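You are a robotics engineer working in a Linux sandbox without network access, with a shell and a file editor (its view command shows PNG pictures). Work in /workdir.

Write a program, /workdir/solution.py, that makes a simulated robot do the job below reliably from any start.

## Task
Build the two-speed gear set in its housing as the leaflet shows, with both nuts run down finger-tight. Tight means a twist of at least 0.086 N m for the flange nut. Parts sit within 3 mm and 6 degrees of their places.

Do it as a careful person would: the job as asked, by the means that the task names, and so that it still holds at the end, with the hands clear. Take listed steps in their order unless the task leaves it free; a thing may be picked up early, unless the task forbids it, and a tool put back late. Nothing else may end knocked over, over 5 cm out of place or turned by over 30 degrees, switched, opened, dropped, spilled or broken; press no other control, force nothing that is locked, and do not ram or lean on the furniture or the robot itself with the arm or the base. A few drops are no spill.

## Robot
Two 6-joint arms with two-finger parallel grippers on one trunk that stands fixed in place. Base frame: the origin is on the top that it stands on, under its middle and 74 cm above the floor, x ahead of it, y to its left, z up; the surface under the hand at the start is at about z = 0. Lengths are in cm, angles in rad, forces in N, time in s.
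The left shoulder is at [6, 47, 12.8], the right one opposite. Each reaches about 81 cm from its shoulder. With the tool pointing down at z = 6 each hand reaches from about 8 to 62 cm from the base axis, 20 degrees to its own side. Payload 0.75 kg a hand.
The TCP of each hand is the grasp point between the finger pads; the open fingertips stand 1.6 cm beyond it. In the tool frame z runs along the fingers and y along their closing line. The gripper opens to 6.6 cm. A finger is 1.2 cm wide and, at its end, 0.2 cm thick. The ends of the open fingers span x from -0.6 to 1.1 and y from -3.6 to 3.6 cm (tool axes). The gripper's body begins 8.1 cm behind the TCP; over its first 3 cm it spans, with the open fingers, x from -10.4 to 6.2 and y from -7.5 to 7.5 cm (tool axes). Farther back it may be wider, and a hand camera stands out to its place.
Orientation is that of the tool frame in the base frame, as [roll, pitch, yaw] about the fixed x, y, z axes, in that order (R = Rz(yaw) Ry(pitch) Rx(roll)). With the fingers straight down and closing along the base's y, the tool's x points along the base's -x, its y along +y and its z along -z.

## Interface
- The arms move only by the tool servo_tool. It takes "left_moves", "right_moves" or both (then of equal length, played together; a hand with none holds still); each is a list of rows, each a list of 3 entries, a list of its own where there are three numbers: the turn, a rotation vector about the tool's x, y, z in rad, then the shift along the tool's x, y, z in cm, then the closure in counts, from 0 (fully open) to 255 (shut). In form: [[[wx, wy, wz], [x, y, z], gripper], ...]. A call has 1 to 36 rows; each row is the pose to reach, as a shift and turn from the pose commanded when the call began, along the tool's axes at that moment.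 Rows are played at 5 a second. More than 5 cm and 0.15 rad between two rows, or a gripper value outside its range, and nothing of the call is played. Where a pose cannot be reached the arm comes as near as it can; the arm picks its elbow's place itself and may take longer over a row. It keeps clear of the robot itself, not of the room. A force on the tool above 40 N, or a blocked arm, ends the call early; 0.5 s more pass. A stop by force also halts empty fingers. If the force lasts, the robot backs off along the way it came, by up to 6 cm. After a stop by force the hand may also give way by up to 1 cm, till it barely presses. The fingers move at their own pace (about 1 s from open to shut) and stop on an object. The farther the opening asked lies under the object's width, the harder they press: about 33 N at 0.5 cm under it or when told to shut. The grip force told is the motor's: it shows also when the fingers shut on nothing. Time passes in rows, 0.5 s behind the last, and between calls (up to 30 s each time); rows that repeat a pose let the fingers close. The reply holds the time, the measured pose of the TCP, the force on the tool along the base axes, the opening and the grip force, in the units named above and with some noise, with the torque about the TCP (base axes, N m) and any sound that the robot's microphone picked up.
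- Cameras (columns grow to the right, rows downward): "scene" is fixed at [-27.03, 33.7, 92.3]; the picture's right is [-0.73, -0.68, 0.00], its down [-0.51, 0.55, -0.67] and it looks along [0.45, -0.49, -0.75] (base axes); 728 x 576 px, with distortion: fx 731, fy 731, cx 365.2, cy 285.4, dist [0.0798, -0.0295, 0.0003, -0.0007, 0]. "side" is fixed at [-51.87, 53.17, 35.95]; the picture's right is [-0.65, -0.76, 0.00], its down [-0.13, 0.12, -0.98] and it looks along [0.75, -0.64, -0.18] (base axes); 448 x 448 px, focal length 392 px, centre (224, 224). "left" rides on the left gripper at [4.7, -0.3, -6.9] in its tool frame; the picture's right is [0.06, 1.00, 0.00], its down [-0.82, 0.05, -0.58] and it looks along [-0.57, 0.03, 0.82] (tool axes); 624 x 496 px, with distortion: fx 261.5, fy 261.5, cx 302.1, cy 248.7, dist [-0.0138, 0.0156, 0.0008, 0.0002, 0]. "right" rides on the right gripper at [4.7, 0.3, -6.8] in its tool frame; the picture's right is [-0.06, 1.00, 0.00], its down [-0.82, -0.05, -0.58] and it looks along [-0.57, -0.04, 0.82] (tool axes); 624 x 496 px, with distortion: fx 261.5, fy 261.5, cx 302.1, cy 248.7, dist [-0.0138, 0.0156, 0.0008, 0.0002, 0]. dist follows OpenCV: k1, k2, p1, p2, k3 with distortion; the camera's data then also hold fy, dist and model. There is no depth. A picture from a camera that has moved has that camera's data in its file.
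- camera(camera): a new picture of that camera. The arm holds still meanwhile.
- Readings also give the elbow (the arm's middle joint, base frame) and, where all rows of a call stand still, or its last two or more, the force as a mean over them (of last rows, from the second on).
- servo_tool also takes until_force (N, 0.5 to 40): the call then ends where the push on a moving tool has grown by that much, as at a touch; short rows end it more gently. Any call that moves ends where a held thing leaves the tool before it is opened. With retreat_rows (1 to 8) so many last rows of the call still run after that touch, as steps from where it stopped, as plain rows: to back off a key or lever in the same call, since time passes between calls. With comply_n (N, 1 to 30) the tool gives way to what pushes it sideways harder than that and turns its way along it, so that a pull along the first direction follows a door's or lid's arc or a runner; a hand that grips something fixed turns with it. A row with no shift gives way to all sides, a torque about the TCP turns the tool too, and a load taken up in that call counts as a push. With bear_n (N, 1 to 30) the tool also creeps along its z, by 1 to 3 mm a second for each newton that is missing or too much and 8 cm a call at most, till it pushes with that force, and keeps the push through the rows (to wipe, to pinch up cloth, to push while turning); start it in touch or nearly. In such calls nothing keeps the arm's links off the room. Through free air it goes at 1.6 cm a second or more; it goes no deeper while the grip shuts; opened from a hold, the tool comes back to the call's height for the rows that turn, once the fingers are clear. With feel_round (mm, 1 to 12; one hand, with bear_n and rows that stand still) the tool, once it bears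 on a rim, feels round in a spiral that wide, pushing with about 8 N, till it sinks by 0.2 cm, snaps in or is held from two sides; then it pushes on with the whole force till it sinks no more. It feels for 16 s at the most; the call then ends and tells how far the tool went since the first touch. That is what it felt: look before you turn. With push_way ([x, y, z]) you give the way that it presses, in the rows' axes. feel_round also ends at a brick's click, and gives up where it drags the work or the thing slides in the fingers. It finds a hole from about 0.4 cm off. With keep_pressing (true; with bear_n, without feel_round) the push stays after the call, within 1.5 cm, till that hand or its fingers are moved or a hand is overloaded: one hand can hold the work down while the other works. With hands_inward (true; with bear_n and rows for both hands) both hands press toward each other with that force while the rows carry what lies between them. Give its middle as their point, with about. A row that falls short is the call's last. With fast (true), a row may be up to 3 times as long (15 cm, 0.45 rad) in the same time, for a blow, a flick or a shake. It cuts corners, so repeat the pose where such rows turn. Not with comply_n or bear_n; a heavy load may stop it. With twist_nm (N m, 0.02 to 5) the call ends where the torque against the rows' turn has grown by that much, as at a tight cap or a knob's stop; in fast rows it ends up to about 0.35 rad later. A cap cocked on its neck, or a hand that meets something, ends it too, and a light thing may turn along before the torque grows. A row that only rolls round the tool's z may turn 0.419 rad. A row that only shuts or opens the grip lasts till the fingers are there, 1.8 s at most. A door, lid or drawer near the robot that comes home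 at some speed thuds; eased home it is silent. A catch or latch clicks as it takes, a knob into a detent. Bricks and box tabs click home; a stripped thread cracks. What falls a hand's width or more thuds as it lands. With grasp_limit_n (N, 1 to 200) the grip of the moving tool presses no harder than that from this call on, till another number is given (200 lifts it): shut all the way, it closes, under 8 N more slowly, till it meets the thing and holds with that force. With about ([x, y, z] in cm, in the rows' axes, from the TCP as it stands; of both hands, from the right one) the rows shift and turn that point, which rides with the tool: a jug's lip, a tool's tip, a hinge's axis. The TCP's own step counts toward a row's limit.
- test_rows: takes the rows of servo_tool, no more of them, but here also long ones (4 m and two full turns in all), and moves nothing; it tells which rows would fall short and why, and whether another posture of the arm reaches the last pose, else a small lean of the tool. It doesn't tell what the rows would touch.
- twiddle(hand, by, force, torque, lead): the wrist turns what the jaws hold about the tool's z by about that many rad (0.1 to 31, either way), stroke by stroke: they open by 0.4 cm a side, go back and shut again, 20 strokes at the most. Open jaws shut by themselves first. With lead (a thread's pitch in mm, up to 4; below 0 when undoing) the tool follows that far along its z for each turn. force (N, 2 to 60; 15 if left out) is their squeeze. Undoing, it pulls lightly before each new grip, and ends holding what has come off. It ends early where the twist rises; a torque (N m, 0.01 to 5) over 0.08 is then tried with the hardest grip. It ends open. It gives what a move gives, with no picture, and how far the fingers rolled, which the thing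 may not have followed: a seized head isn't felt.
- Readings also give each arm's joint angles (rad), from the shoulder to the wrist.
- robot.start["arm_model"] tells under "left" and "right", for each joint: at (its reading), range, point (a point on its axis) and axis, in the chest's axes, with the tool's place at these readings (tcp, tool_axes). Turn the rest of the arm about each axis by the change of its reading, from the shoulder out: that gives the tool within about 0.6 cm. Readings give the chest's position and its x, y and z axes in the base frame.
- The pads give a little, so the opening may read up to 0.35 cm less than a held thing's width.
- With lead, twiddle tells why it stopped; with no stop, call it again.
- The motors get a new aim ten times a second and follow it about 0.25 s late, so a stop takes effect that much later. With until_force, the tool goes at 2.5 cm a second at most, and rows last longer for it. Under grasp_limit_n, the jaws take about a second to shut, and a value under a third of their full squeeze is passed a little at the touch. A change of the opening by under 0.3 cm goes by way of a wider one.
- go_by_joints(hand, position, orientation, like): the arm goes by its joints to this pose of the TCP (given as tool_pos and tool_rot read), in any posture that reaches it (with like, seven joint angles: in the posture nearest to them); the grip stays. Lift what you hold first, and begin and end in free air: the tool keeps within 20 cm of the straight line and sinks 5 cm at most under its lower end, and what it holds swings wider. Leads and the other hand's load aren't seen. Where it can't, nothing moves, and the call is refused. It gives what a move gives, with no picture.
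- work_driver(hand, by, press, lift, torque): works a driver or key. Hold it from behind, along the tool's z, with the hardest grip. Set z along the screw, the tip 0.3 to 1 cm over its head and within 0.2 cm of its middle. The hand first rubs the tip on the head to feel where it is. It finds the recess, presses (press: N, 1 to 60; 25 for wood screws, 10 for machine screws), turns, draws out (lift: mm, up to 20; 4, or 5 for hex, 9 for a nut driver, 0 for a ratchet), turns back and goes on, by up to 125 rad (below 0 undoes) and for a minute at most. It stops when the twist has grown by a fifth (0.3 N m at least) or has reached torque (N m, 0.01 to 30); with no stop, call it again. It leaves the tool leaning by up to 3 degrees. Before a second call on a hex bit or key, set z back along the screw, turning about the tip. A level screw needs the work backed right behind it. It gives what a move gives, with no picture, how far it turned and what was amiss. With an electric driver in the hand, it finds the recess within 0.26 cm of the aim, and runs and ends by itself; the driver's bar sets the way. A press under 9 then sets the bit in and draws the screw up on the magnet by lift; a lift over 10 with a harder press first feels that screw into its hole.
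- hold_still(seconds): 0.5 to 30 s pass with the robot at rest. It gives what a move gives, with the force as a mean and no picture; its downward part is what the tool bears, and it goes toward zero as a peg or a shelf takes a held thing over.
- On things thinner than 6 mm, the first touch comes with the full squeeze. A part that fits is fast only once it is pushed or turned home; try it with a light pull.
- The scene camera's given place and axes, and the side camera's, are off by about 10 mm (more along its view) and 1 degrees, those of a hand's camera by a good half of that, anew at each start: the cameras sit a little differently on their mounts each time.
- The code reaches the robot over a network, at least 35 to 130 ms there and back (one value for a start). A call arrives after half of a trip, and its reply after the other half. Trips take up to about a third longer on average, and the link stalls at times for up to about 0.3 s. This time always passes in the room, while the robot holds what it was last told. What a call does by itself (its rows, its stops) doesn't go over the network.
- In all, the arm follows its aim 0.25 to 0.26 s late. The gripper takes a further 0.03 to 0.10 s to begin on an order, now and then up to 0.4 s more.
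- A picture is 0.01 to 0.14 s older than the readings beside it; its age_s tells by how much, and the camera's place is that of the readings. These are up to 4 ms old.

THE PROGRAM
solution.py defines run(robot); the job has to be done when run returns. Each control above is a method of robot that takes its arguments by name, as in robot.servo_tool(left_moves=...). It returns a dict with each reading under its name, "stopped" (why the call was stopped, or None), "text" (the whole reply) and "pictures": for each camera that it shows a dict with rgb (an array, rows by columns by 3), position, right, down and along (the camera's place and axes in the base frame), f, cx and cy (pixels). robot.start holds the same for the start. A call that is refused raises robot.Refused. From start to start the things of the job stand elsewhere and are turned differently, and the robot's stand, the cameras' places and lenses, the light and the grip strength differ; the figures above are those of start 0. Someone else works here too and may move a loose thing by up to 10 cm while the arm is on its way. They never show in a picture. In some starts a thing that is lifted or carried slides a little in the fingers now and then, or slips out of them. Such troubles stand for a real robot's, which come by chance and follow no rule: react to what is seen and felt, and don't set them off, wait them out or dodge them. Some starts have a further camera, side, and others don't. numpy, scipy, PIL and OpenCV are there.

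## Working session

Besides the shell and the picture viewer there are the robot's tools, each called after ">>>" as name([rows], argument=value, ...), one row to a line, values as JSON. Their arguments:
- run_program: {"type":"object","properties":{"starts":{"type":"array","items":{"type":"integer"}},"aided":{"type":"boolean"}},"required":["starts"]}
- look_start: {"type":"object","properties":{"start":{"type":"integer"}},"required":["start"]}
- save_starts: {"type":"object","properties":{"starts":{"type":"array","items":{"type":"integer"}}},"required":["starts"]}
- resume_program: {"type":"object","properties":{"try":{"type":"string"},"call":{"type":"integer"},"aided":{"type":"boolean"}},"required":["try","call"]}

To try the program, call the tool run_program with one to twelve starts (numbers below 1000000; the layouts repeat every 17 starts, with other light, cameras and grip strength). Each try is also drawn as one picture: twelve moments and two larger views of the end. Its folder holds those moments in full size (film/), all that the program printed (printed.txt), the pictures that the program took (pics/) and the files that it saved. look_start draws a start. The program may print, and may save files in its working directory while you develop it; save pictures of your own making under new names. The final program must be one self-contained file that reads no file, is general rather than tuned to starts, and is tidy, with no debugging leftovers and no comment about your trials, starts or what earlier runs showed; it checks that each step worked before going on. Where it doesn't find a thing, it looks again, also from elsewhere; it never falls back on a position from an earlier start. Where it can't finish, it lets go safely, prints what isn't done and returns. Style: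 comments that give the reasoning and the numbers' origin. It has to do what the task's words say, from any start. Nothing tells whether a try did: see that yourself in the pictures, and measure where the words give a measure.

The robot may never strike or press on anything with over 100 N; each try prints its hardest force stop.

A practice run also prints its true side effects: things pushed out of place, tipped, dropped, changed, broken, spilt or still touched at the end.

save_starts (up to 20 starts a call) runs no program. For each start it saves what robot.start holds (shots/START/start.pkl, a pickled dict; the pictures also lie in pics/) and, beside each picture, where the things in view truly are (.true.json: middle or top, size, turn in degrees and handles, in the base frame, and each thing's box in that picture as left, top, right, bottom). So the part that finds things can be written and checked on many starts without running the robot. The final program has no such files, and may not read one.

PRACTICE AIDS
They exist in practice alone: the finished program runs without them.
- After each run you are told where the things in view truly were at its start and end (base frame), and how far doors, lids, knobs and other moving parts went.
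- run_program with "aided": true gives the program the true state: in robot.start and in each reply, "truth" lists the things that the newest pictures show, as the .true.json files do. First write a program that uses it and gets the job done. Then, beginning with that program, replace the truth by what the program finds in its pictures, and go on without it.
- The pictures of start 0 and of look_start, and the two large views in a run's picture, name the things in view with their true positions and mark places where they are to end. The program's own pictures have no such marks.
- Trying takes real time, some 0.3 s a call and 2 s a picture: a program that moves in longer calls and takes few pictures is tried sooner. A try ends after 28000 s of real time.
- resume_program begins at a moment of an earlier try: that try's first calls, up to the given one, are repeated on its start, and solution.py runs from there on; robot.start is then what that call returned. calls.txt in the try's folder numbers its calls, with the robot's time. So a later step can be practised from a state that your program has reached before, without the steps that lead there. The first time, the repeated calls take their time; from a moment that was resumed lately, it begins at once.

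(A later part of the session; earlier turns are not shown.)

```bash
cd /workdir && sed -n 381,730p src/g_job.py
```

```text
        above, close, gripped = shift(z=1.5) @ pose, shift(z=0.3) @ pose, arm.hold
        self.travel(arm, arm.leaned(above @ inv(arm.hold), above[:3, 3]))
        arm.check_hold()
        self.measure_hold(arm, self.sight(arm, learn=True))
        self.bring(arm, shift(z=0.5) @ close, close, pace=1.0, rest=1)
        if arm.held.shape is RAIL:
            # The camera looks along the rail, and may take a rim behind it for its foot. The rims
            # have moved on in the second picture, so the smaller of the two slips is believed.
            first, arm.hold = arm.hold, gripped
            self.measure_hold(arm, self.sight(arm))
            arm.hold = min(first, arm.hold, key=lambda hold: apart(hold, gripped))
            self.bring(arm, shift(z=0.5) @ close, close, pace=1.0, rest=1)
        self.watch(arm)

    def insert(self, arm, goal, task):
        """Lower the held part to its seat, working it past whatever holds it up; gives its pose.

        The arm gives like a spring of some 12 N a cm. Aiming at most 0.85 cm beyond the part thus
        keeps the push near 10 N, and a part that stays 0.27 cm over its aim has met something.
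        """
        pitch = 2 * PI / task.shape.fold if task.shape in GEARS else 0
        self.hover(arm, level(goal, task.top))
        pose, height, deepest, misses = goal, task.top + 0.3, task.seat - 0.3, 0
        for _ in range(40):
            # The last ledge on which anything can catch is the rim of a pocket, 0.5 cm up.
            home = task.seat + 0.36 + 0.06 * min(misses, 3)
            aim = max(height - 0.85, deepest)
            height = stuck = self.bring(arm, level(pose, aim), pace=0.4, touching=True)
            if task.seat + 0.15 < height < aim + 0.27:
                continue
            if stuck < home and (stuck := self.watch(arm)) < home:
                return goal
            self.wiggle(arm, level(pose, max(height - 0.5, deepest)), 0.02 + pitch / 8)
            height = self.watch(arm)
            if height < home:
                return goal
            if height > stuck - 0.2:
                misses += 1
                if misses > 10:
                    break
                # Golden sections of a tooth and of a circle never try the same place twice.
                if pitch and height < task.top - 0.8:
                    turns = goal @ about(Z, pitch * np.array([0.382, -0.618]))
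                    goal = turns[self.strain(arm, turns @ inv(arm.hold), None, arm.width).argmin()]
                aside = 0.07 * np.sqrt(misses - 1) * np.exp(2.4j * misses)
                height += 0.3
                lifted, pose = level(pose, height), shift(aside.real, aside.imag) @ goal
                self.bring(arm, lifted, level(pose, height), pace=1.0, touching=True)
        raise Trouble(f"the {task.shape.name} does not go in")

    def hook(self, arm, goal, task):
        """Lay the fork's blade on the rail's boss, and slide its prongs into the groove."""
        # The groove leaves them 0.3 cm of play, so heights are tried in steps of half that.
        for lift in (-0.1, 0.05, -0.25, 0.2):
            self.hover(arm, goal @ shift(UNHOOKED))
            outside, inside = goal @ shift(UNHOOKED, 0, lift), goal @ shift(-0.1, 0, lift)
            self.bring(arm, outside, inside, pace=0.3, touching=True)
            self.watch(arm)
            if apart(arm.tool @ arm.hold, goal) < 0.25:
                return goal
            self.bring(arm, outside, pace=0.5, touching=True)
        raise Trouble("the shift fork does not go into the groove")

    def regrip(self, arm, pose):
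        """Open, wind the wrist back, find the nut on its stud and shut on its flats again."""
        thing, arm.held = arm.held, None
        arm.grip(NUT.width + 1)
        arm.roll(-PI / 3 * round((arm.joints[5] + STROKE / 2) / (PI / 3) - 0.25), 0.4)
        fit = self.sight(arm).hunt(NUT, pose, doubt(0.05, 0.2, 0.02, 0.2), 6, 6)
        dbg("  nut", fit.share, fit.pose[2, 3], between(pose, fit.pose) * [10, 10, 10, 1e3, 1e3, 1e3])
        arm.held, arm.hold = thing, inv(grasps(NUT, 0)[0])
        if credit(fit) > 0.45:
            pose = level(pose, fit.pose[2, 3]) @ about(Z, yaw_of(inv(pose) @ fit.pose))
        flats = pose @ about(Z, np.arange(6) * PI / 3)
        wrist = arm.joints_for(flats @ inv(arm.hold))[:, 5]
        pose = flats[np.where(wrist > LOWEST[5], wrist, np.inf).argmin()]
        arm.settle(pose @ inv(arm.hold))
        arm.grip(0)
        return pose

    def screw(self, arm, goal, task):
        """Run the held nut down, stroke by stroke, till the wrist feels it tight on the plate."""
        if self.threaded(arm, task):
            pose = arm.tool @ arm.hold
            pose = self.regrip(arm, level(goal, pose[2, 3]) @ about(Z, yaw_of(inv(goal) @ pose)))
        else:
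            pose = level(goal, task.top)
            pose = pose @ about(Z, arm.joints_for(pose @ inv(arm.hold))[5] + STROKE / 2)
            self.hover(arm, pose)
            self.bring(arm, shift(z=-0.35) @ pose, pace=0.4, touching=True)
        # Free strokes show the wrist's own friction. The stud takes eight; twice that is allowed.
        # Near the plate they are slow, since a stop takes effect a quarter of a second late.
        idle = []
        for _ in range(16):
            start, low = arm.joints[5], pose[2, 3] < task.seat + 0.25
            if arm.roll(STROKE / 2 - start, 0.15 if low else 0.35, twist_nm=TIGHT):
                idle.append(arm.twist)
            elif arm.holds():
                arm.roll(0.12, 0.03)  # a tight nut keeps up its twist, a rough spot does not
            twist, turned = arm.twist - np.median(idle or 0), arm.joints[5] - start
            dbg("  stroke", turned, "twist", arm.twist, twist, arm.width, truth_near(goal, 3, "nut"))
            if twist > TIGHT and low and arm.holds():
                return goal
            pose = self.regrip(arm, pose @ shift(z=-LEAD * turned / (2 * PI)) @ about(Z, -turned))
            if not arm.holds():
                pose = self.regrip(arm, pose)
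                arm.check_hold()
        raise Trouble("the flange nut does not come tight")

    # -- setting down, and handing over by way of the table --

    def put_down(self, arm, pose):
        """Set the held part on the table, or back into the rack."""
        thing, shape = arm.held, arm.held.shape
        if thing.rack:
            self.insert(arm, pose, Step(shape, None, RACK.height, pose[2, 3]))
        else:
            self.travel(arm, shift(z=1.5) @ pose @ inv(arm.hold))
            self.bring(arm, shift(z=-0.4) @ pose, pace=0.5, touching=True)
        thing.pose, arm.held = level(arm.tool @ arm.hold, pose[2, 3]), None
        thing.stray = tilt_of(pose) > 0.1
        self.loose.append(thing)
        arm.grip(min(shape.width + 1.6, FULL_OPEN))
        arm.move(shift(z=shape.height - shape.grip_height + 1) @ arm.tool, pace=1.5)

    def threaded(self, arm, task):
        """Whether the fingers are on a nut that has begun to go down its stud."""
        pose = arm.tool @ arm.hold
        return (task.shape is NUT and apart(pose, self.goal(task)) < 0.5
                and pose[2, 3] < task.top - 0.2)

    def draw_out(self, arm, task, rise=0.0):
        """Lift the held part slowly by rise, and at least off whatever it has been put on or in."""
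        pose = arm.tool @ arm.hold
        if apart(pose, self.goal(task)) < 1.7:
            rise = max(rise, task.top + 0.8 - pose[2, 3])
            if task.shape is FORK:  # out of the groove first, or the collar comes along
                pose = pose @ shift(UNHOOKED)
                self.bring(arm, pose, pace=0.5, touching=True)
        if rise:
            self.bring(arm, raised(pose, rise), pace=0.7, touching=True)

    def free_spots(self, thing, rests):
        """Poses in which a part can be set on the table those ways, with room for the fingers."""
        spots = np.array([shift(x, y) @ about(Z, yaw) @ rest
                          for x in range(14, 43, 4) for y in range(-32, 33, 4)
                          for rest in rests for yaw in range(6)])
        corners = carry(spots, thing.shape.corners[::5])
        # Behind x = 44 the leaflet would be in the hand's way.
        spots = spots[(self.room(corners, thing) > 2.3) & (corners[..., 0].max(1) < 44)]
        return np.random.default_rng(0).permutation(spots)[:60]

    def best_relay(self, thing, goal, top):
        """The best move to a spot on the table, and the cost of going on from there to goal."""
        shape, place, relays = thing.shape, thing.pose, [(np.inf, None, np.inf)]
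        rests = shape.rests[:1] + [rest for rest in shape.rests[1:]
                                   if 0 < tilt_of(rest) < tilt_of(place) + 0.6]
        if shape is NUT and tilt_of(place) > 1.6:
            # So near the table a hand turns by 1.6 rad at most; from there the nut falls upright.
            rests[0] = resting(shape, about(Y, 0.25))
        for spot in self.free_spots(thing, rests):
            first = self.best_move(thing, spot, spot[2, 3] + 1)
            if first.cost < 100:
                thing.pose = first.goal
                # Where one relay is not enough, it is a gain to get the part more upright,
                # or to where a slanted hand can take it next.
                slanted = first.goal @ grasps(shape, 0.59 * tilt_of(spot))
                hardship = self.strain(first.arm, slanted, thing, first.opening).min(initial=9)
                onward = min(self.best_move(thing, goal, top, True).cost,
                             60 + 10 * tilt_of(spot) + hardship)
                thing.pose = place
                cost = 0.5 * first.cost + onward + 0.01 * apart(place, spot)
                relays.append((cost, first, onward))
                if sum(onward < 2 for _, _, onward in relays) > 5:
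                    break
        return min(relays, key=lambda relay: relay[0])[1:]

    def best_way(self, thing, task):
        """The best move to the seat; a lying part with like ends may go either end up."""
        shape, ways = thing.shape, []
        poses = [thing.pose]
        if shape in GEARS + (BEARING, SLEEVE, COLLAR, RAIL) and tilt_of(thing.pose) > 1.2:
            poses.append(thing.pose @ shift(z=shape.height) @ about(X, PI))
        for pose in poses:
            thing.pose = pose
            move = self.best_move(thing, self.goal(task), task.top, shape in (INPUT_SHAFT, NUT))
            ways.append((move, pose))
        move, thing.pose = min(ways, key=lambda way: way[0].cost)
        return move

    def best_meeting(self, thing):
        """The move that holds the plate on end in the air, and the other hand's move to take it."""
        plans = []
        # In front of the housing, the plate's top faces the second hand. That one grips 2.2 cm
        # higher than the first, which is more than a slanted finger is wide.
        for yaw, end, taker in itertools.product((-0.5, 0.5), (-1, 1), self.arms):
            facing = yaw + np.sign(SHOULDERS[taker.side][1]) * end * PI / 2
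            meeting = shift(14, 0, 22) @ about(Z, facing) @ about(Y, end * PI / 2)
            give = self.best_move(thing, meeting, meeting[2, 3])
            grips = shift(-2.2 * end) @ grasps(PLATE, 0.78)
            strain = self.strain(taker, meeting @ grips, thing, FULL_OPEN)
            take = Move(strain.min(), taker, thing, grips[strain.argmin()], FULL_OPEN, None)
            plans.append((give.cost + take.cost + 100 * (give.arm is taker), give, take))
        cost, give, take = min(plans, key=lambda plan: plan[0])
        if cost >= 100:
            raise Trouble("no hand can take the bearing plate, which lies upside down")
        return give, take

    def turn_over(self, thing, task, tries):
        """Pass the upturned plate from hand to hand, and set it on the table the right way up."""
        give, take = self.best_meeting(thing)
        giver, taker = give.arm, take.arm
        if not self.approach(give, tries):
            return
        self.pick(give, task)
        self.travel(giver, give.goal @ inv(giver.hold))
        giver.check_hold()
        thing.pose, taker.opening = giver.tool @ giver.hold, FULL_OPEN
        self.fly(taker, thing.pose @ shift(z=6) @ take.grasp, 1)
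        for gap in shift(z=2), shift():
            if not (self.examine(taker, thing, 0)
                    and taker.move(thing.pose @ gap @ take.grasp, pace=1.5, rest=1)):
                raise Trouble("the second hand does not get to the bearing plate")
        self.seize(take)
        giver.held = None
        giver.grip(FULL_OPEN)
        giver.move(giver.tool @ shift(z=-6), pace=1.5)
        self.put_down(taker, self.spot_for_held(taker))

    def fetch(self, task):
        """Pick up a part for the step; one that has fallen goes first, for it may be in the way."""
        for tries in range(8):
            if self.missing([task.shape]):
                self.search(task.shape)
            things = [thing for thing in self.loose if thing.shape is task.shape]
            things = [thing for thing in things if thing.stray] or things
            if upturned(things[0]):
                dbg("TURN")
                self.turn_over(things[0], task, tries)
                continue
            move = min((self.best_way(thing, task) for thing in things), key=lambda move: move.cost)
            # Setting it down on the way is worth it only in place of an awkward grasp.
            if move.cost > 3:
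                relay, onward = self.best_relay(move.thing, self.goal(task), task.top)
                if onward < move.cost - 2:
                    dbg("RELAY", move.cost, relay.cost, onward, relay.arm.side, relay.goal[:2, 3], tilt_of(relay.goal), tilt_of(relay.grasp @ DOWN))
                    if self.approach(relay, tries):
                        self.pick(relay, task)
                        relay.thing.rack = None
                        self.put_down(relay.arm, relay.goal)
                    continue
            if move.cost >= 100:
                break
            dbg("STEP", task.shape.name, move.arm.side, move.cost, "pitch", tilt_of(move.grasp @ DOWN), "place", np.degrees(yaw_of(move.goal @ move.grasp @ DOWN)))
            if self.approach(move, tries):
                self.pick(move, task)
                return move
        raise Trouble(f"no hand can bring the {task.shape.name} to its place")

    def spot_for_held(self, arm):
        """Its hole in the rack or a proper rest; failing those, it is set down as it hangs."""
        thing, shape = arm.held, arm.held.shape
        proper = (thing.pose @ about(Z, shape.headings) if thing.rack
                  else self.free_spots(thing, shape.rests[:2]))
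        for spots in proper, self.free_spots(thing, [resting(shape, DOWN @ arm.hold)]):
            strain = self.strain(arm, spots @ inv(arm.hold), None, arm.width + 1.6)
            if strain.min() < 100:
                break
            thing.rack = None
        return spots[strain.argmin()]

    # -- the steps --

    def empty_hands(self, task):
        """After trouble: put down what is still held, or note where it was lost."""
        for arm in [arm for arm in self.arms if arm.held]:
            thing, pose = arm.held, arm.tool @ arm.hold
            if arm.holds() and not self.threaded(arm, task):
                self.draw_out(arm, task)
                self.put_down(arm, self.spot_for_held(arm))
                continue
            arm.held = None
            arm.grip(min(thing.shape.width + 1.6, FULL_OPEN))
            # A loss is told late, so the part lies some way back toward where it came from.
            back = thing.pose[:2, 3] - pose[:2, 3]
            self.lost_at = pose[:2, 3] + unit(back) * min(norm(back), 8)
            if thing.rack and norm(back) < 20:  # it may have dropped back into its hole
                self.loose.append(thing)

    def do(self, task):
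        """One step of the leaflet, begun with empty hands."""
        self.empty_hands(task)
        if task.shape is RAIL and self.troubles[task]:  # a failed try may have pushed the fork
            self.inspect(self.working)
        move = self.fetch(task)
        fit_in = {FORK: self.hook, NUT: self.screw}.get(task.shape, self.insert)
        self.release(move.arm, fit_in(move.arm, move.goal, task))
        self.inspect(move.arm)

    def build(self):
        """Go through the leaflet; a step that goes wrong is begun again, six times at most."""
        while len(self.built) < len(STEPS):
            task = STEPS[len(self.built)]
            save(self, len(self.built)) if not self.troubles[task] else 0
            try:
                self.do(task)
                self.shunned = []
            except (Trouble, self.robot.Refused) as trouble:
                dbg("TROUBLE", trouble, truth_near(np.eye(4), 200, task.shape.name))
                self.troubles[task] += 1
                self.shunned.append(self.working.tool)
                if self.troubles[task] > 6:
                    raise
        save(self, 17)

    def stand_back(self, task):
        """Let go of everything and take both hands well away from the work."""
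        for _ in range(3):
            try:
                self.empty_hands(task)
                for arm in sorted(self.arms, key=lambda arm: arm is not self.working):
                    self.fly(arm, self.parking(arm))
                return
            except (Trouble, self.robot.Refused) as trouble:
                print("While standing back:", trouble)
                self.working.grip(FULL_OPEN)


def run(robot):
    """Measure the arms, find the parts, build the gear set and stand back."""
    job = Job(robot)
    try:
        job.calibrate()
        job.survey()
        job.sort_rack()
        job.build()
    except Exception as trouble:  # whatever it was, the hands still have to let go safely
        dbg("GIVEUP", repr(trouble), "" if isinstance(trouble, Trouble) else "EXC " + _tb.format_exc().replace("\n", " "))
        names = [task.shape.name for task in STEPS[len(job.built):]]
        print(f"Stopped: {trouble}. Not fitted: {', '.join(names)}.")
    job.stand_back(STEPS[min(len(job.built), len(STEPS) - 1)])
```

```bash
cd /workdir && cat lg; W=260 ./lg 048_start150 | sed -n '/STATE 16/,$p' | cut -c1-260 | grep -v "^.\{0,14\} *fly" | head -70; cat runs/049_start160/printed.txt
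```

```text
#!/bin/bash
cat /workdir/runs/$1*/dbg.txt | python3 -c "
import sys,re
for l in sys.stdin:
    if re.search(r'\[.stops so far[^]]*\]$',l): continue
    l=re.sub(r'\[([-\d. e+]+)\]',lambda m:'['+' '.join('%.1f'%float(x) for x in m.group(1).split())+']',l)
    print(re.sub(' +',' ',l.rstrip()).replace('array','')[:${W:-200}])"
[644 1763s] STATE 16
[644 1763s] RELAY 102.587 1.268 0.716 left [14.0 8.0] 0.0 0.3
[646 1769s] examine [(0.83, 117, ([-0.05, 0.26, -0.17, -0. , 0. , -1.06]))]
[648 1772s] examine [(0.97, 117, ([-0.07, -0.04, -0.03, -0. , -0. , -0. ]))]
[648 1772s] grasp off [-0.5 0.8 4.2 2.1 0.5 5.3]
[649 1773s] grasp off [0.4 0.4 1.1 -0.5 -1.0 6.2]
[650 1774s] gripped 1.62 [0.7 0.9 -1.9 3.1 -2.5 -1.8]
[651 1776s] bring 2.032 [0.3 -0.3 1.6 -3.1 -2.0 -5.9] 1.62
[653 1783s] bring -0.4 [0.7 -0.6 3.9 -5.8 1.5 -4.0] 1.63
[655 1785s] STEP flange nut right 0.72 pitch 0.0 place 60.0
[658 1792s] examine [(0.82, 116, ([ 0.24, 0.05, 0.11, 0.01, -0. , -0.01]))]
[660 1795s] examine [(0.96, 116, ([ 0.01, 0.02, -0.05, 0. , 0. , 0.01]))]
[660 1795s] grasp off [-1.1 -2.9 2.9 1.0 2.8 -2.0]
[661 1796s] grasp off [0.0 -3.0 1.4 -3.1 -4.1 -1.4]
[662 1797s] grasp off [0.2 -2.7 1.9 -1.9 -4.0 2.7]
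[663 1798s] grasp off [-0.0 -1.9 2.0 -1.9 -4.0 0.7]
[666 1801s] gripped 1.62 [-0.5 -0.9 -1.1 -6.1 -2.2 -2.8]
[667 1803s] bring 2.264 [0.2 -0.1 -0.3 0.1 0.0 0.5] 1.62
[667 1803s] DROP flange nut 0.632
[668 1808s] >> servo_tool ['heard: thud']
[668 1808s] TROUBLE the flange nut is not in the fingers ['flange nut [31.0, -2.2] z[9.5, 10.5] tilt0 yaw-16.0']
[671 1812s] strays [(0.39, ([25.51, -7.69, 1.76]), 1.38), (0.37, ([25.37, -8.09, 2.51]), 1.38)] ['flange nut [31.0, -2.2] z[9.5, 10.5] tilt0 yaw-16.0']
[673 1830s] checked 0.056 0.069 [24.8 -8.3 3.1] [1.0 0.1 0.2] ERR [-57.1 -60.9 -67.8] tilt0 yaw28
[675 1834s] strays [(0.48, ([30.65, -2.15, 10.51]), 3.14), (0.44, ([30.65, -2.15, 10.52]), 3.14)] ['flange nut [31.0, -2.2] z[9.5, 10.5] tilt0 yaw-16.0']
[678 1854s] checked 0.21 0.137 [30.7 -2.5 10.7] [-0.1 0.1 -1.0] ERR [-3.4 -3.2 1.9] tilt0 yaw-8
[680 1860s] strays [(0.41, ([25.12, -9.4 , 2.52]), 1.23), (0.41, ([25.36, -4.99, 1.83]), 1.23)] ['flange nut [31.0, -2.2] z[9.5, 10.5] tilt0 yaw-16.0']
[683 1882s] checked 0.041 0.063 [24.7 -9.8 2.5] [0.9 0.0 0.3] ERR [-58.0 -76.3 -73.1] tilt0 yaw19
[685 1886s] strays [(0.24, ([ 25.3 , -21.38, 2. ]), 3.14), (0.21, ([ 25.1 , -21.51, 1. ]), 3.14)] ['flange nut [31.0, -2.2] z[9.5, 10.5] tilt0 yaw-16.0']
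[687 1900s] strays [(0.18, ([ 5.76, -0.83, 5.61]), 0.38), (0.13, ([25.88, 0.64, 3.41]), 3.14)] ['flange nut [31.0, -2.2] z[9.5, 10.5] tilt0 yaw-16.0']
[689 1910s] strays [(0.23, ([ 36.79, -21.52, 2. ]), 3.14), (0.19, ([ 37.17, -21.5 , 2.8 ]), 3.14)] ['flange nut [31.0, -2.2] z[9.5, 10.5] tilt0 yaw-16.0']
[691 1921s] strays [(0.28, ([ 36.22, -21.57, 1. ]), 3.14), (0.27, ([ 25.32, -23.05, 2.8 ]), 3.14)] ['flange nut [31.0, -2.2] z[9.5, 10.5] tilt0 yaw-16.0']
[693 1934s] checked 0.253 0.134 [36.5 -21.5 1.0] [-0.0 0.0 -1.0] ERR [55.1 -193.4 -95.0] tilt0 yaw29
[695 1945s] strays [(0.0, ([ 52.09, -25.88, 3.89]), 2.04)] ['flange nut [31.0, -2.2] z[9.5, 10.5] tilt0 yaw-16.0']
[697 1956s] strays [(0.41, ([25.47, -7.17, 1.8 ]), 1.32), (0.4, ([25.27, -7.21, 2.6 ]), 1.32)] ['flange nut [31.0, -2.2] z[9.5, 10.5] tilt0 yaw-16.0']
[699 1973s] checked 0.086 0.065 [24.4 -5.4 2.9] [1.0 -0.1 -0.2] ERR [-61.1 -32.1 -72.6] tilt0 yaw12
[701 1977s] strays [(0.29, ([ 24.74, -21.37, 1. ]), 3.14), (0.24, ([ 24.95, -21.9 , 2.8 ]), 3.14)] ['flange nut [31.0, -2.2] z[9.5, 10.5] tilt0 yaw-16.0']
[704 1992s] checked 0.211 0.096 [24.8 -21.7 2.0] [0.2 -0.1 -1.0] ERR [-61.3 -195.6 -84.6] tilt0 yaw12
[706 2002s] strays [(0.14, ([ 15.34, -44.71, 1.34]), 1.99), (0.13, ([ 16.08, -43.51, 2.2 ]), 2.71)] ['flange nut [31.0, -2.2] z[9.5, 10.5] tilt0 yaw-16.0']
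[709 2015s] strays [(0.26, ([39.54, 20.97, 1. ]), 3.14), (0.24, ([39.54, 20.98, 1. ]), 3.14)] ['flange nut [31.0, -2.2] z[9.5, 10.5] tilt0 yaw-16.0']
[712 2029s] checked 0.175 0.064 [40.6 20.8 1.0] [0.0 -0.0 -1.0] ERR [96.4 230.3 -95.0] tilt0 yaw-11
[714 2038s] strays [(0.28, ([24.91, 1.54, 1. ]), 3.14), (0.24, ([24.92, 1.57, 1. ]), 3.14)] ['flange nut [31.0, -2.2] z[9.5, 10.5] tilt0 yaw-16.0']
[716 2052s] checked 0.138 0.142 [24.6 1.8 1.0] [-0.0 0.0 -1.0] ERR [-63.7 40.3 -95.0] tilt0 yaw15
[718 2062s] strays [] ['flange nut [31.0, -2.2] z[9.5, 10.5] tilt0 yaw-16.0']
[720 2072s] strays [(0.22, ([36.11, 3.27, 2.05]), 0.36), (0.22, ([36.12, 2.87, 1.39]), 0.34)] ['flange nut [31.0, -2.2] z[9.5, 10.5] tilt0 yaw-16.0']
[722 2084s] strays [(0.29, ([24.79, 1.61, 1. ]), 3.14), (0.28, ([24.78, 1.6 , 1. ]), 3.14)] ['flange nut [31.0, -2.2] z[9.5, 10.5] tilt0 yaw-16.0']
[724 2097s] checked 0.265 0.145 [25.1 1.8 1.0] [0.0 -0.0 -1.0] ERR [-59.4 40.1 -95.0] tilt0 yaw-27
[726 2106s] strays [] ['flange nut [31.0, -2.2] z[9.5, 10.5] tilt0 yaw-16.0']
[729 2119s] strays [(0.3, ([ 25.69, -23.18, 2.8 ]), 3.14), (0.24, ([ 25.27, -22.52, 2. ]), 3.14)] ['flange nut [31.0, -2.2] z[9.5, 10.5] tilt0 yaw-16.0']
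[731 2131s] checked 0.203 0.151 [24.7 -21.6 1.0] [-0.0 -0.0 -1.0] ERR [-62.8 -194.4 -95.0] tilt0 yaw-29
[733 2144s] strays [] ['flange nut [31.0, -2.2] z[9.5, 10.5] tilt0 yaw-16.0']
[735 2152s] strays [] ['flange nut [31.0, -2.2] z[9.5, 10.5] tilt0 yaw-16.0']
[737 2161s] strays [(0.15, ([ 30.34, -17.79, 11.15]), 2.98), (0.11, ([ 30.51, -17.8 , 10.53]), 3.14)] ['flange nut [31.0, -2.2] z[9.5, 10.5] tilt0 yaw-16.0']
[739 2172s] strays [(0.11, ([ 2.78, -37.31, 1.21]), 1.92)] ['flange nut [31.0, -2.2] z[9.5, 10.5] tilt0 yaw-16.0']
[743 2186s] strays [(0.23, ([5.86, 1.42, 6.05]), 0.39), (0.19, ([5.7 , 0.98, 5.85]), 0.43)] ['flange nut [31.0, -2.2] z[9.5, 10.5] tilt0 yaw-16.0']
[745 2196s] strays [(0.33, ([60.16, 29.33, -0.01]), 0.0), (0.32, ([59.58, 33.89, 0.94]), 1.77)] ['flange nut [31.0, -2.2] z[9.5, 10.5] tilt0 yaw-16.0']
[748 2210s] checked 0.046 0.051 [59.0 29.7 1.0] [-0.0 0.0 -1.0] ERR [279.9 319.2 -95.0] tilt0 yaw18
[750 2214s] strays [(0.38, ([59.67, 35.54, 1.23]), 1.57), (0.32, ([60.49, 35.16, 0.99]), 3.14)] ['flange nut [31.0, -2.2] z[9.5, 10.5] tilt0 yaw-16.0']
[752 2228s] checked 0.059 0.06 [60.5 36.2 1.0] [-0.0 0.0 -1.0] ERR [294.8 384.0 -95.1] tilt0 yaw23
[754 2235s] strays [(0.16, ([ 1.52, -4.4 , 3.53]), 1.79), (0.13, ([ 0.12, -5.68, 0.97]), 1.73)] ['flange nut [31.0, -2.2] z[9.5, 10.5] tilt0 yaw-16.0']
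[756 2252s] strays [(0.27, ([36.21, 2.88, 1.8 ]), 0.0), (0.26, ([36.09, 2.36, 1. ]), 0.0)] ['flange nut [31.0, -2.2] z[9.5, 10.5] tilt0 yaw-16.0']
[758 2265s] checked 0.261 0.121 [36.5 1.8 0.7] [0.1 0.1 1.0] ERR [55.2 40.8 -88.1] tilt0 yaw-8
[760 2275s] strays [(0.01, ([ 8.69, 36.7 , 1.05]), 1.77)] ['flange nut [31.0, -2.2] z[9.5, 10.5] tilt0 yaw-16.0']
[760 2275s] TROUBLE the flange nut is nowhere to be seen ['flange nut [31.0, -2.2] z[9.5, 10.5] tilt0 yaw-16.0']
[762 2284s] strays [(0.11, ([39.01, 16.59, 2. ]), 3.14), (0.11, ([39.31, 17. , 2.07]), 1.78)] ['flange nut [31.0, -2.2] z[9.5, 10.5] tilt0 yaw-16.0']
[764 2298s] strays [(0.28, ([36.06, 2.59, 2. ]), 3.14), (0.24, ([35.84, 2.19, 1. ]), 0.0)] ['flange nut [31.0, -2.2] z[9.5, 10.5] tilt0 yaw-16.0']
[766 2310s] checked 0.176 0.092 [36.7 1.9 1.0] [0.0 -0.0 -1.0] ERR [57.2 41.0 -95.0] tilt0 yaw22
[769 2324s] strays [(0.32, ([36.27, 2.1 , 1.97]), 2.8), (0.3, ([36.23, 2.23, 2. ]), 3.14)] ['flange nut [31.0, -2.2] z[9.5, 10.5] tilt0 yaw-16.0']
[772 2340s] checked 0.309 0.16 [36.4 1.8 1.0] [-0.0 0.0 -1.0] ERR [53.7 39.5 -95.0] tilt0 yaw23
[774 2351s] strays [(0.1, ([11.28, 37.43, 3.4 ]), 3.14), (0.09, ([10.35, 37.65, 2.81]), 3.14)] ['flange nut [31.0, -2.2] z[9.5, 10.5] tilt0 yaw-16.0']
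[777 2363s] strays [(0.31, ([ 36.49, -21.49, 1. ]), 3.14), (0.28, ([ 36.65, -21.92, 0.83]), 2.98)] ['flange nut [31.0, -2.2] z[9.5, 10.5] tilt0 yaw-16.0']
```

```bash
cd /workdir && cat src/e_arm.py
```

```text
# ---------------------------------------------------------------------------
# The arms
# ---------------------------------------------------------------------------

# From the task's text and robot.start["arm_model"]: waist, shoulder, elbow and a wrist of
# three joints whose axes meet. The upper arm is cranked against the shoulder's zero.
SHOULDERS = {"left": np.array([6, 47, 12.8]), "right": np.array([6, -47, 12.8])}
UPPER_ARM, FOREARM, HAND, CRANK = 30.585, 30.0, 19.975, 0.19595
JOINT_AXES = Z, Y, Y, Z, Y, Z
DOWN = about(Y, PI)
# Joint ranges less a margin; elbow and wrist also keep away from their straight postures.
LOWEST = np.array([-2.9, -1.6, 0.55, -2.9, 0.3, -2.9])
HIGHEST = np.array([2.9, 1.15, 2.95, 2.9, 2.1, 2.9])
# Measured between aims and readings: a joint stops short by its friction (rad), the more so
# under load, and yields to that load (both in rad per N m).
FRICTION = np.array([4.8, 3.4, 4.6, 1.7, 1.6, 5.2]) * 1e-3
BINDING = np.array([0, 1.12, 0.77, 1, 1, 0]) * 1e-3
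YIELD = np.array([0, 2.35, 2.5, 4.5, 2.4, 0]) * 1e-3
# Play behind the motors, which only the cameras show (rad).
PLAY = np.array([1, 1, 1.5, 3, 3, 4]) * 1e-3
# The end of a finger in the tool frame, from the task's text and the hand's own pictures.
FULL_OPEN, TIP_X, TIP_Z = 6.6, 0.2, 1.7
# Upper arm, forearm and hand: the joint that each follows, its rough mass (kg) and its middle.
LIMBS = (1, 0.93, [-1.2, 0, 20.7]), (2, 0.85, [0, 0, 18.2]), (5, 0.9, [-0.8, 0, 10])


def links(side, joints):
    """The frames of the six joints and of the tool."""
    angles = joints + [0, CRANK, -CRANK, 0, 0, 0]
    frame, frames = shift(*SHOULDERS[side]), []
    for j, length in enumerate((0, UPPER_ARM, FOREARM, 0, 0, HAND)):
        frames.append(frame @ about(JOINT_AXES[j], angles[..., j]))
        frame = frames[-1] @ shift(z=length)
    return frames + [frame]


def posture(side, tool):
    """Joint angles for a tool pose, elbow up; out of reach the elbow comes out straight."""
    wrist = tool[..., :3, 3] - HAND * tool[..., :3, 2] - SHOULDERS[side]
    span = np.clip(norm(wrist, axis=-1), 1, UPPER_ARM + FOREARM - 1e-6)
    waist = np.arctan2(wrist[..., 1], wrist[..., 0])
    shoulder = (np.arctan2(norm(wrist[..., :2], axis=-1), wrist[..., 2])
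                - np.arccos((UPPER_ARM ** 2 + span ** 2 - FOREARM ** 2) / (2 * UPPER_ARM * span)))
    elbow = np.arccos((span ** 2 - UPPER_ARM ** 2 - FOREARM ** 2) / (2 * UPPER_ARM * FOREARM))
    rest = about(Y, -shoulder - elbow) @ about(Z, -waist) @ tool
    return np.stack([waist, shoulder - CRANK, elbow + CRANK,
                     np.arctan2(rest[..., 1, 2], rest[..., 0, 2]),
                     np.arccos(np.clip(rest[..., 2, 2], -1, 1)),
                     np.arctan2(rest[..., 2, 1], -rest[..., 2, 0])], -1)


def gravity(side, joints):
    """Torque of the arm's weight on each joint (N m)."""
    frames = links(side, joints)
    torques = np.zeros(np.shape(joints))
    for k, kg, middle in LIMBS:
        for j in range(k + 1):
            lever = (frames[k] @ [*middle, 1])[..., :3] - frames[j][..., :3, 3]
            twist = np.cross(lever, -0.0981 * kg * UP)
            torques[..., j] += (twist * frames[j][..., :3, JOINT_AXES[j]]).sum(-1)
    return torques


def finger_edges():
    """The outline of the open fingers, measured in their own camera's picture."""
    s = Shape()
    for side in (-1, 1):
        y = side * FULL_OPEN / 2
        s.line([-0.157, y, TIP_Z], [0.834, y, TIP_Z], 10)
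        s.line([-0.157, y, TIP_Z], [-1.243, y + side * 0.306, TIP_Z - 3], 20)
        s.line([0.834, y + side * 0.182, TIP_Z], [1.236, y + side * 1.062, TIP_Z - 2], 20)
    return s


FINGERS = finger_edges()


def finger_corners(opening, side, backs):
    """The corners of a finger's cross-sections, so far back from its tip."""
    return np.array([(x, side * (opening / 2 + y), TIP_Z - back) for back in backs
                     for x in (-0.16 - 0.36 * back, 0.83 + 0.2 * back + 0.25 * max(back - 1.5, 0))
                     for y in (0.1 * back, 0.18 + 0.44 * back - 0.15 * max(back - 3, 0))])


def hand_points(opening):
    """Points on the hand's surface: fingers, body, camera and the camera's bracket."""
    sections = np.vstack([finger_corners(opening, side, np.arange(0, 7.1, 0.7))
                          for side in (-1, 1)]).reshape(-1, 2, 2, 3)
    points = [np.linspace(sections[:, 0], sections[:, 1], 4).reshape(-1, 3)]
    for x0, x1, y, z in (-2.5, 2.5, 7.5, -7.3), (3, 6.5, 1.5, -6.3), (-11, -4, 3.5, -9.2):
        points.append(list(itertools.product(np.linspace(x0, x1, 4), np.linspace(-y, y, int(y) + 2),
                                             (z, z - 4))))
    return np.vstack(points)


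def eased(rows):
    """The parts of a way that is so many full rows long.

    The rows at both ends are short, so that the soft arm does not swing or jerk its load.
    """
    count = np.arange(1, int(rows + min(rows, 1)) + 3)
    lengths = np.minimum(np.minimum(count, count[::-1]), 3)
    return np.cumsum(lengths) / lengths.sum()


class Arm:
    """One arm. It is told true poses and makes up for what its readings get wrong.

    trim: its lasting errors; slack: what the last picture showed beyond them.
    held: the thing in the fingers; hold: its pose in the tool frame;
    grasp: the tool in that thing's frame, as it was meant to be.
    opening: what the fingers are told; width: what they read.
    """

    # Expected size of the trim: the joints' zero errors, their bending per N m, and the shift and
    # turn of the camera's seat. The task's text gives 2 to 6 degrees at the fingertips, and 0.5 cm
    # (more along the view) and half a degree for the camera.
    TRIM_SPREAD = np.r_[[0.04] * 6, [1e-6, 0.002, 0.002, 0.01, 0.01, 0.01],
                        [0.4, 0.4, 0.8], [0.008] * 3]

    def __init__(self, robot, side):
        self.robot, self.side = robot, side
        self.trim = np.zeros(18)
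        self.sightings = []
        self.slack = np.eye(4)
        self.opening = FULL_OPEN
        self.read(robot.hold_still(seconds=0.5))
        self.lose_aim()
        view = View(robot.camera(camera=side)["pictures"][side])
        self.told_mount = inv(links(side, self.joints)[-1]) @ view.pose
        self.fingers = self.view = self.table_tint = None
        self.held = self.hold = self.grasp = None

    def read(self, reply):
        """Take in a reply; the joints are worked out from the tool, to suit links()."""
        tool = shift(*reply[self.side + "_tool_pos"])
        tool[:3, :3] = Rotation.from_euler("xyz", reply[self.side + "_tool_rot"]).as_matrix()
        self.joints = posture(self.side, tool)
        self.width = reply[self.side + "_grip_width"]
        self.twist = reply[self.side + "_wrist_torque"][2]

    def true_tool(self, joints, trim):
        bent = joints + trim[..., :6] + trim[..., 6:12] * gravity(self.side, joints)
        return links(self.side, bent)[-1]

    @property
    def tool(self):
        return self.true_tool(self.joints, self.trim) @ self.slack

    @property
    def mount(self):
        return self.told_mount @ step(self.trim[12:])

    def joints_for(self, tool):
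        """The readings at which the tool is truly at that pose."""
        joints = posture(self.side, tool @ inv(self.slack)) - self.trim[:6]
        return joints - self.trim[6:12] * gravity(self.side, joints)

    def margin(self, tool):
        """How far (rad) the joints stay inside their ranges at that pose."""
        joints = self.joints_for(tool)
        return np.minimum(joints - LOWEST, HIGHEST - joints).min(-1)

    def leaned(self, tool, pivot):
        """That pose, its fingers raised away from the shoulder if it is out of reach."""
        outward = pivot - SHOULDERS[self.side]
        facing = shift(*pivot) @ about(Z, np.arctan2(outward[1], outward[0]))
        poses = facing @ about(Y, -np.arange(0, 1.0, 0.03)) @ inv(facing) @ tool
        return poses[np.argmax(self.joints_for(poses)[:, 2] > LOWEST[2])]

    def spread(self, pose, play=PLAY):
        """Covariance that loose joints give the apparent pose of a thing at rest."""
        frames = links(self.side, self.joints)
        moves = np.array([restate(inv(frames[j]) @ pose)[:, 3 + JOINT_AXES[j]] * play[j]
                          for j in range(6)])
        return moves.T @ moves + doubt(0.02, 0.02, 0.001, 0.001)

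    def aim_for(self, joints, drag=0.0):
        """The aim that brings the joints there; drag is the way each is turning, from -1 to 1."""
        load = gravity(self.side, joints)
        return joints + (FRICTION + BINDING * abs(load)) * drag - YIELD * load

    def lose_aim(self):
        """Rows are relative to an aim that cannot be read, so it has to be guessed."""
        self.aim, self.aim_gain = self.aim_for(self.joints), 1.0

    def play(self, aims, **options):
        """Send joint aims as rows, and tell whether they were all played."""
        closure = round(255 * np.clip(1 - self.opening / FULL_OPEN, 0, 1))
        while aims:
            poses = links(self.side, np.array([self.aim] + aims[:36]))[-1]
            shifts, turns = norm(between(poses[:-1], poses[1:]).reshape(-1, 2, 3), axis=2).T
            # A call stays under half a turn, where a rotation vector would jump.
            count = max(np.searchsorted(np.cumsum(turns), 3.0), 1)
            rows = [[move[3:].tolist(), move[:3].tolist(), closure]
                    for move in between(poses[0], poses[1:count + 1])]
            too_long = bool(shifts.max() > 4.9 or turns.max() > 0.148)  # for plain rows
            reply = self.robot.servo_tool(**{self.side + "_moves": rows}, fast=too_long, **options)
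            self.read(reply)
            self.aim, aims = aims[count - 1].copy(), aims[count:]
            if reply["stopped"] or "out of reach" in reply["text"]:
                self.lose_aim()
                if "commanded pose is now the measured one" in reply["text"]:
                    self.aim = self.joints.copy()
                return False
        return True

    def line(self, start, end, pace):
        """Poses on the straight way, eased at both ends; pace is the longest row in cm."""
        # The hand must spin the way that its last joint allows, not the shortest way.
        change = posture(self.side, end) - posture(self.side, start)
        spin = change[5] - change[0]
        move = between(start, end @ about(Z, -spin))
        # A turn counts as the way of the wrist, 20 cm behind the tool.
        rows = max(norm(move[:3]) / pace, (norm(move[3:]) + abs(spin)) * 20 / pace)
        return [start @ step(move * part) @ about(Z, spin * part) for part in eased(rows)]

    def move(self, *poses, pace=5.0, **how):
        """Go through poses in straight lines, and tell whether the arm got there."""
        return self.follow([pose for start, end in zip((self.tool,) + poses, poses)
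                            for pose in self.line(start, end, pace)], **how)

    def follow(self, way, touching=False, rest=0):
        """One row to each pose, every joint aimed ahead by its friction and its sag.

        touching: the tool may be held up; rest: rows to stand still for at the end.
        """
        aims, last, drag = [], self.joints, 0.0
        for joints in self.joints_for(np.array(way)):
            # The friction changes sides within the first milliradian or two of a reversal.
            drag = np.clip(drag + (joints - last) / 0.0007, -1, 1)
            aims.append(self.aim_for(joints, drag))
            last = joints
        played = self.play(aims + aims[-1:] * rest)
        if played and not touching:
            # In free air, what is left of the way shows the error of the guessed aim.
            self.aim += self.aim_gain * (self.joints - last)
            self.aim_gain = max(self.aim_gain / (1 + self.aim_gain), 0.2)
        return played

    def roll(self, angle, pace, **options):
        """Turn the last joint alone, pace rad to a row."""
        aims = [self.aim + np.eye(6)[5] * angle * part for part in eased(abs(angle) / pace)]
        return self.play(aims, **options)

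    def grip(self, opening, push=0.0):
        """Move the fingers while the arm rests; it keeps that part of its last push."""
        self.opening = opening
        self.play([push * self.aim + (1 - push) * self.aim_for(self.joints)])

    def settle(self, pose):
        """Short moves till the tool is at pose, for friction leaves each one a little off."""
        for _ in range(4):
            dbg("  grasp off", between(self.tool, pose) * [10, 10, 10, 1e3, 1e3, 1e3])
            # The height matters most: the pads are a centimetre wide, and they centre the part.
            if (abs(between(self.tool, pose)) < [0.2, 0.25, 0.13, 0.05, 0.05, 0.08]).all():
                return
            if not self.move(pose):
                raise Trouble(f"the {self.side} hand is blocked")
        # The fingertips may stand on something: ease off first, or they drag as they shut.
        self.grip(self.opening)

    def holds(self):
        """The pads give, so the opening reads up to 0.35 cm under the part's width."""
        return -0.4 < self.width - self.held.shape.width < 0.3

    def check_hold(self):
        if not self.holds():
            raise Trouble(f"the {self.held.shape.name} is not in the fingers")

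    def look(self, things=()):
        """A picture from the hand, with the camera's true pose and the fingers left out."""
        view = View(self.robot.camera(camera=self.side)["pictures"][self.side], things)
        self.joints = posture(self.side, view.pose @ inv(self.told_mount))
        self.slack = np.eye(4)
        view.pose = self.tool @ self.mount
        if self.fingers is None and self.width > FULL_OPEN - 0.05:
            self.find_fingers(view)
        for side, backs in itertools.product((-1, 1), ((0, 1.5), (1.5, 3), (3, 7))):
            view.cover(carry(self.tool, finger_corners(self.width, side, backs)))
        return view

    def find_fingers(self, view):
        """The fingertips in the picture tell how the camera sits on the hand."""
        to_tool = restate(inv(self.mount))
        spread = to_tool @ np.diag(self.TRIM_SPREAD[12:] ** 2) @ to_tool.T
        # At a wrong distance one finger would settle on its inner edges, so each one is tried.
        starts = [view.slide(FINGERS, view.pose @ shift(z=z) @ inv(self.mount), 60)
                  for z in np.arange(-2.5, 2.5, 0.1)]
        start = max(starts, key=lambda start: start[0])[1]
        fit = view.fit(FINGERS, start, spread, (4, 3, 2, 1.5), self.tool)
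        if fit.share > 0.9:
            self.fingers = inv(view.pose) @ fit.pose, fit.weight
            self.trim[12:] = between(self.told_mount, inv(fit.pose) @ view.pose)
            view.pose = self.tool @ self.mount

    def note(self, view, fit):
        """Keep a sighting of the housing for the calibration."""
        weight = inv(self.spread(fit.pose) + inv(fit.weight + 1e-3 * np.eye(6)))
        self.sightings.append((self.joints, inv(view.pose) @ fit.pose, np.linalg.cholesky(weight)))

    def misfit(self, trim, housing):
        """Weighted disagreement of the sightings with a trim and a housing pose."""
        errors = [trim / self.TRIM_SPREAD]
        mount = self.told_mount @ step(trim[12:])
        if self.fingers:
            seen, weight = self.fingers
            weight = inv(inv(weight + 1e-3 * np.eye(6)) + doubt(0.02, 0.05, 0.02, 0.003, TIP_Z))
            errors.append(between(seen, inv(mount)) @ np.linalg.cholesky(weight))
        if self.sightings:
            joints, seen, roots = map(np.array, zip(*self.sightings))
            off = between(seen, inv(self.true_tool(joints, trim) @ mount) @ housing)
            off = np.einsum("ni,nij->nj", off, roots)
            # A sighting that is far off the others fades out.
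            errors.append((off / (1 + (off ** 2).sum(1, keepdims=True) / 30) ** 0.25).ravel())
        return np.concatenate(errors)
```

```bash
cd /workdir && W=260 ./lg 048_start150 | tail -16 | cut -c1-260; cat runs/048_start150/printed.txt; ls runs/048_start150/film
```

```text
[793 2480s] TROUBLE the left arm was stopped on its way ['flange nut [31.0, -2.2] z[9.5, 10.5] tilt0 yaw-16.0']
[793 2480s] RELAY 111.558 7.064 79.703 left [18.0 16.0] 1.78 1.571
[793 2480s] fly left [0.4 -13.9 6.9] room 2.467 z 6.381 2
[794 2500s] >> servo_tool ["left hand out of reach, approached as far as the arm can: row 1 (row 1: the arm would meet the robot's body; short by 0.5 cm and 0.035 rad)"]
[794 2500s] TROUBLE the left arm was stopped on its way ['flange nut [31.0, -2.2] z[9.5, 10.5] tilt0 yaw-16.0']
[794 2500s] RELAY 111.558 8.064 79.703 left [18.0 16.0] 1.78 1.571
[794 2500s] fly left [0.4 -13.9 6.9] room 2.4 z 6.132 2
[795 2520s] >> servo_tool ["left hand out of reach, approached as far as the arm can: row 1 (row 1: the arm would meet the robot's body; short by 0.6 cm and 0.035 rad)"]
[795 2520s] TROUBLE the left arm was stopped on its way ['flange nut [31.0, -2.2] z[9.5, 10.5] tilt0 yaw-16.0']
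[795 2520s] RELAY 111.558 9.064 79.703 left [18.0 16.0] 1.78 1.571
[795 2520s] fly left [0.4 -13.9 6.9] room 2.396 z 6.122 2
[796 2539s] >> servo_tool ["left hand out of reach, approached as far as the arm can: row 1 (row 1: the arm would meet the robot's body; short by 0.5 cm and 0.035 rad)"]
[796 2539s] TROUBLE the left arm was stopped on its way ['flange nut [31.0, -2.2] z[9.5, 10.5] tilt0 yaw-16.0']
[796 2539s] GIVEUP Trouble('the left arm was stopped on its way')
[796 2539s] fly left [28.0 43.2 18.0] room 1.516 z 13.65 3
[797 2545s] fly right [28.0 -43.2 18.0] room 5.0 z 17.947 2
Stopped: the left arm was stopped on its way. Not fitted: flange nut.
calls 798 sim 2545.8 real 4550 cpu 1430
00_0s.png
01_61s.png
02_115s.png
03_199s.png
04_349s.png
05_529s.png
06_861s.png
07_1125s.png
08_1394s.png
09_1746s.png
10_2062s.png
11_2546s.png
```

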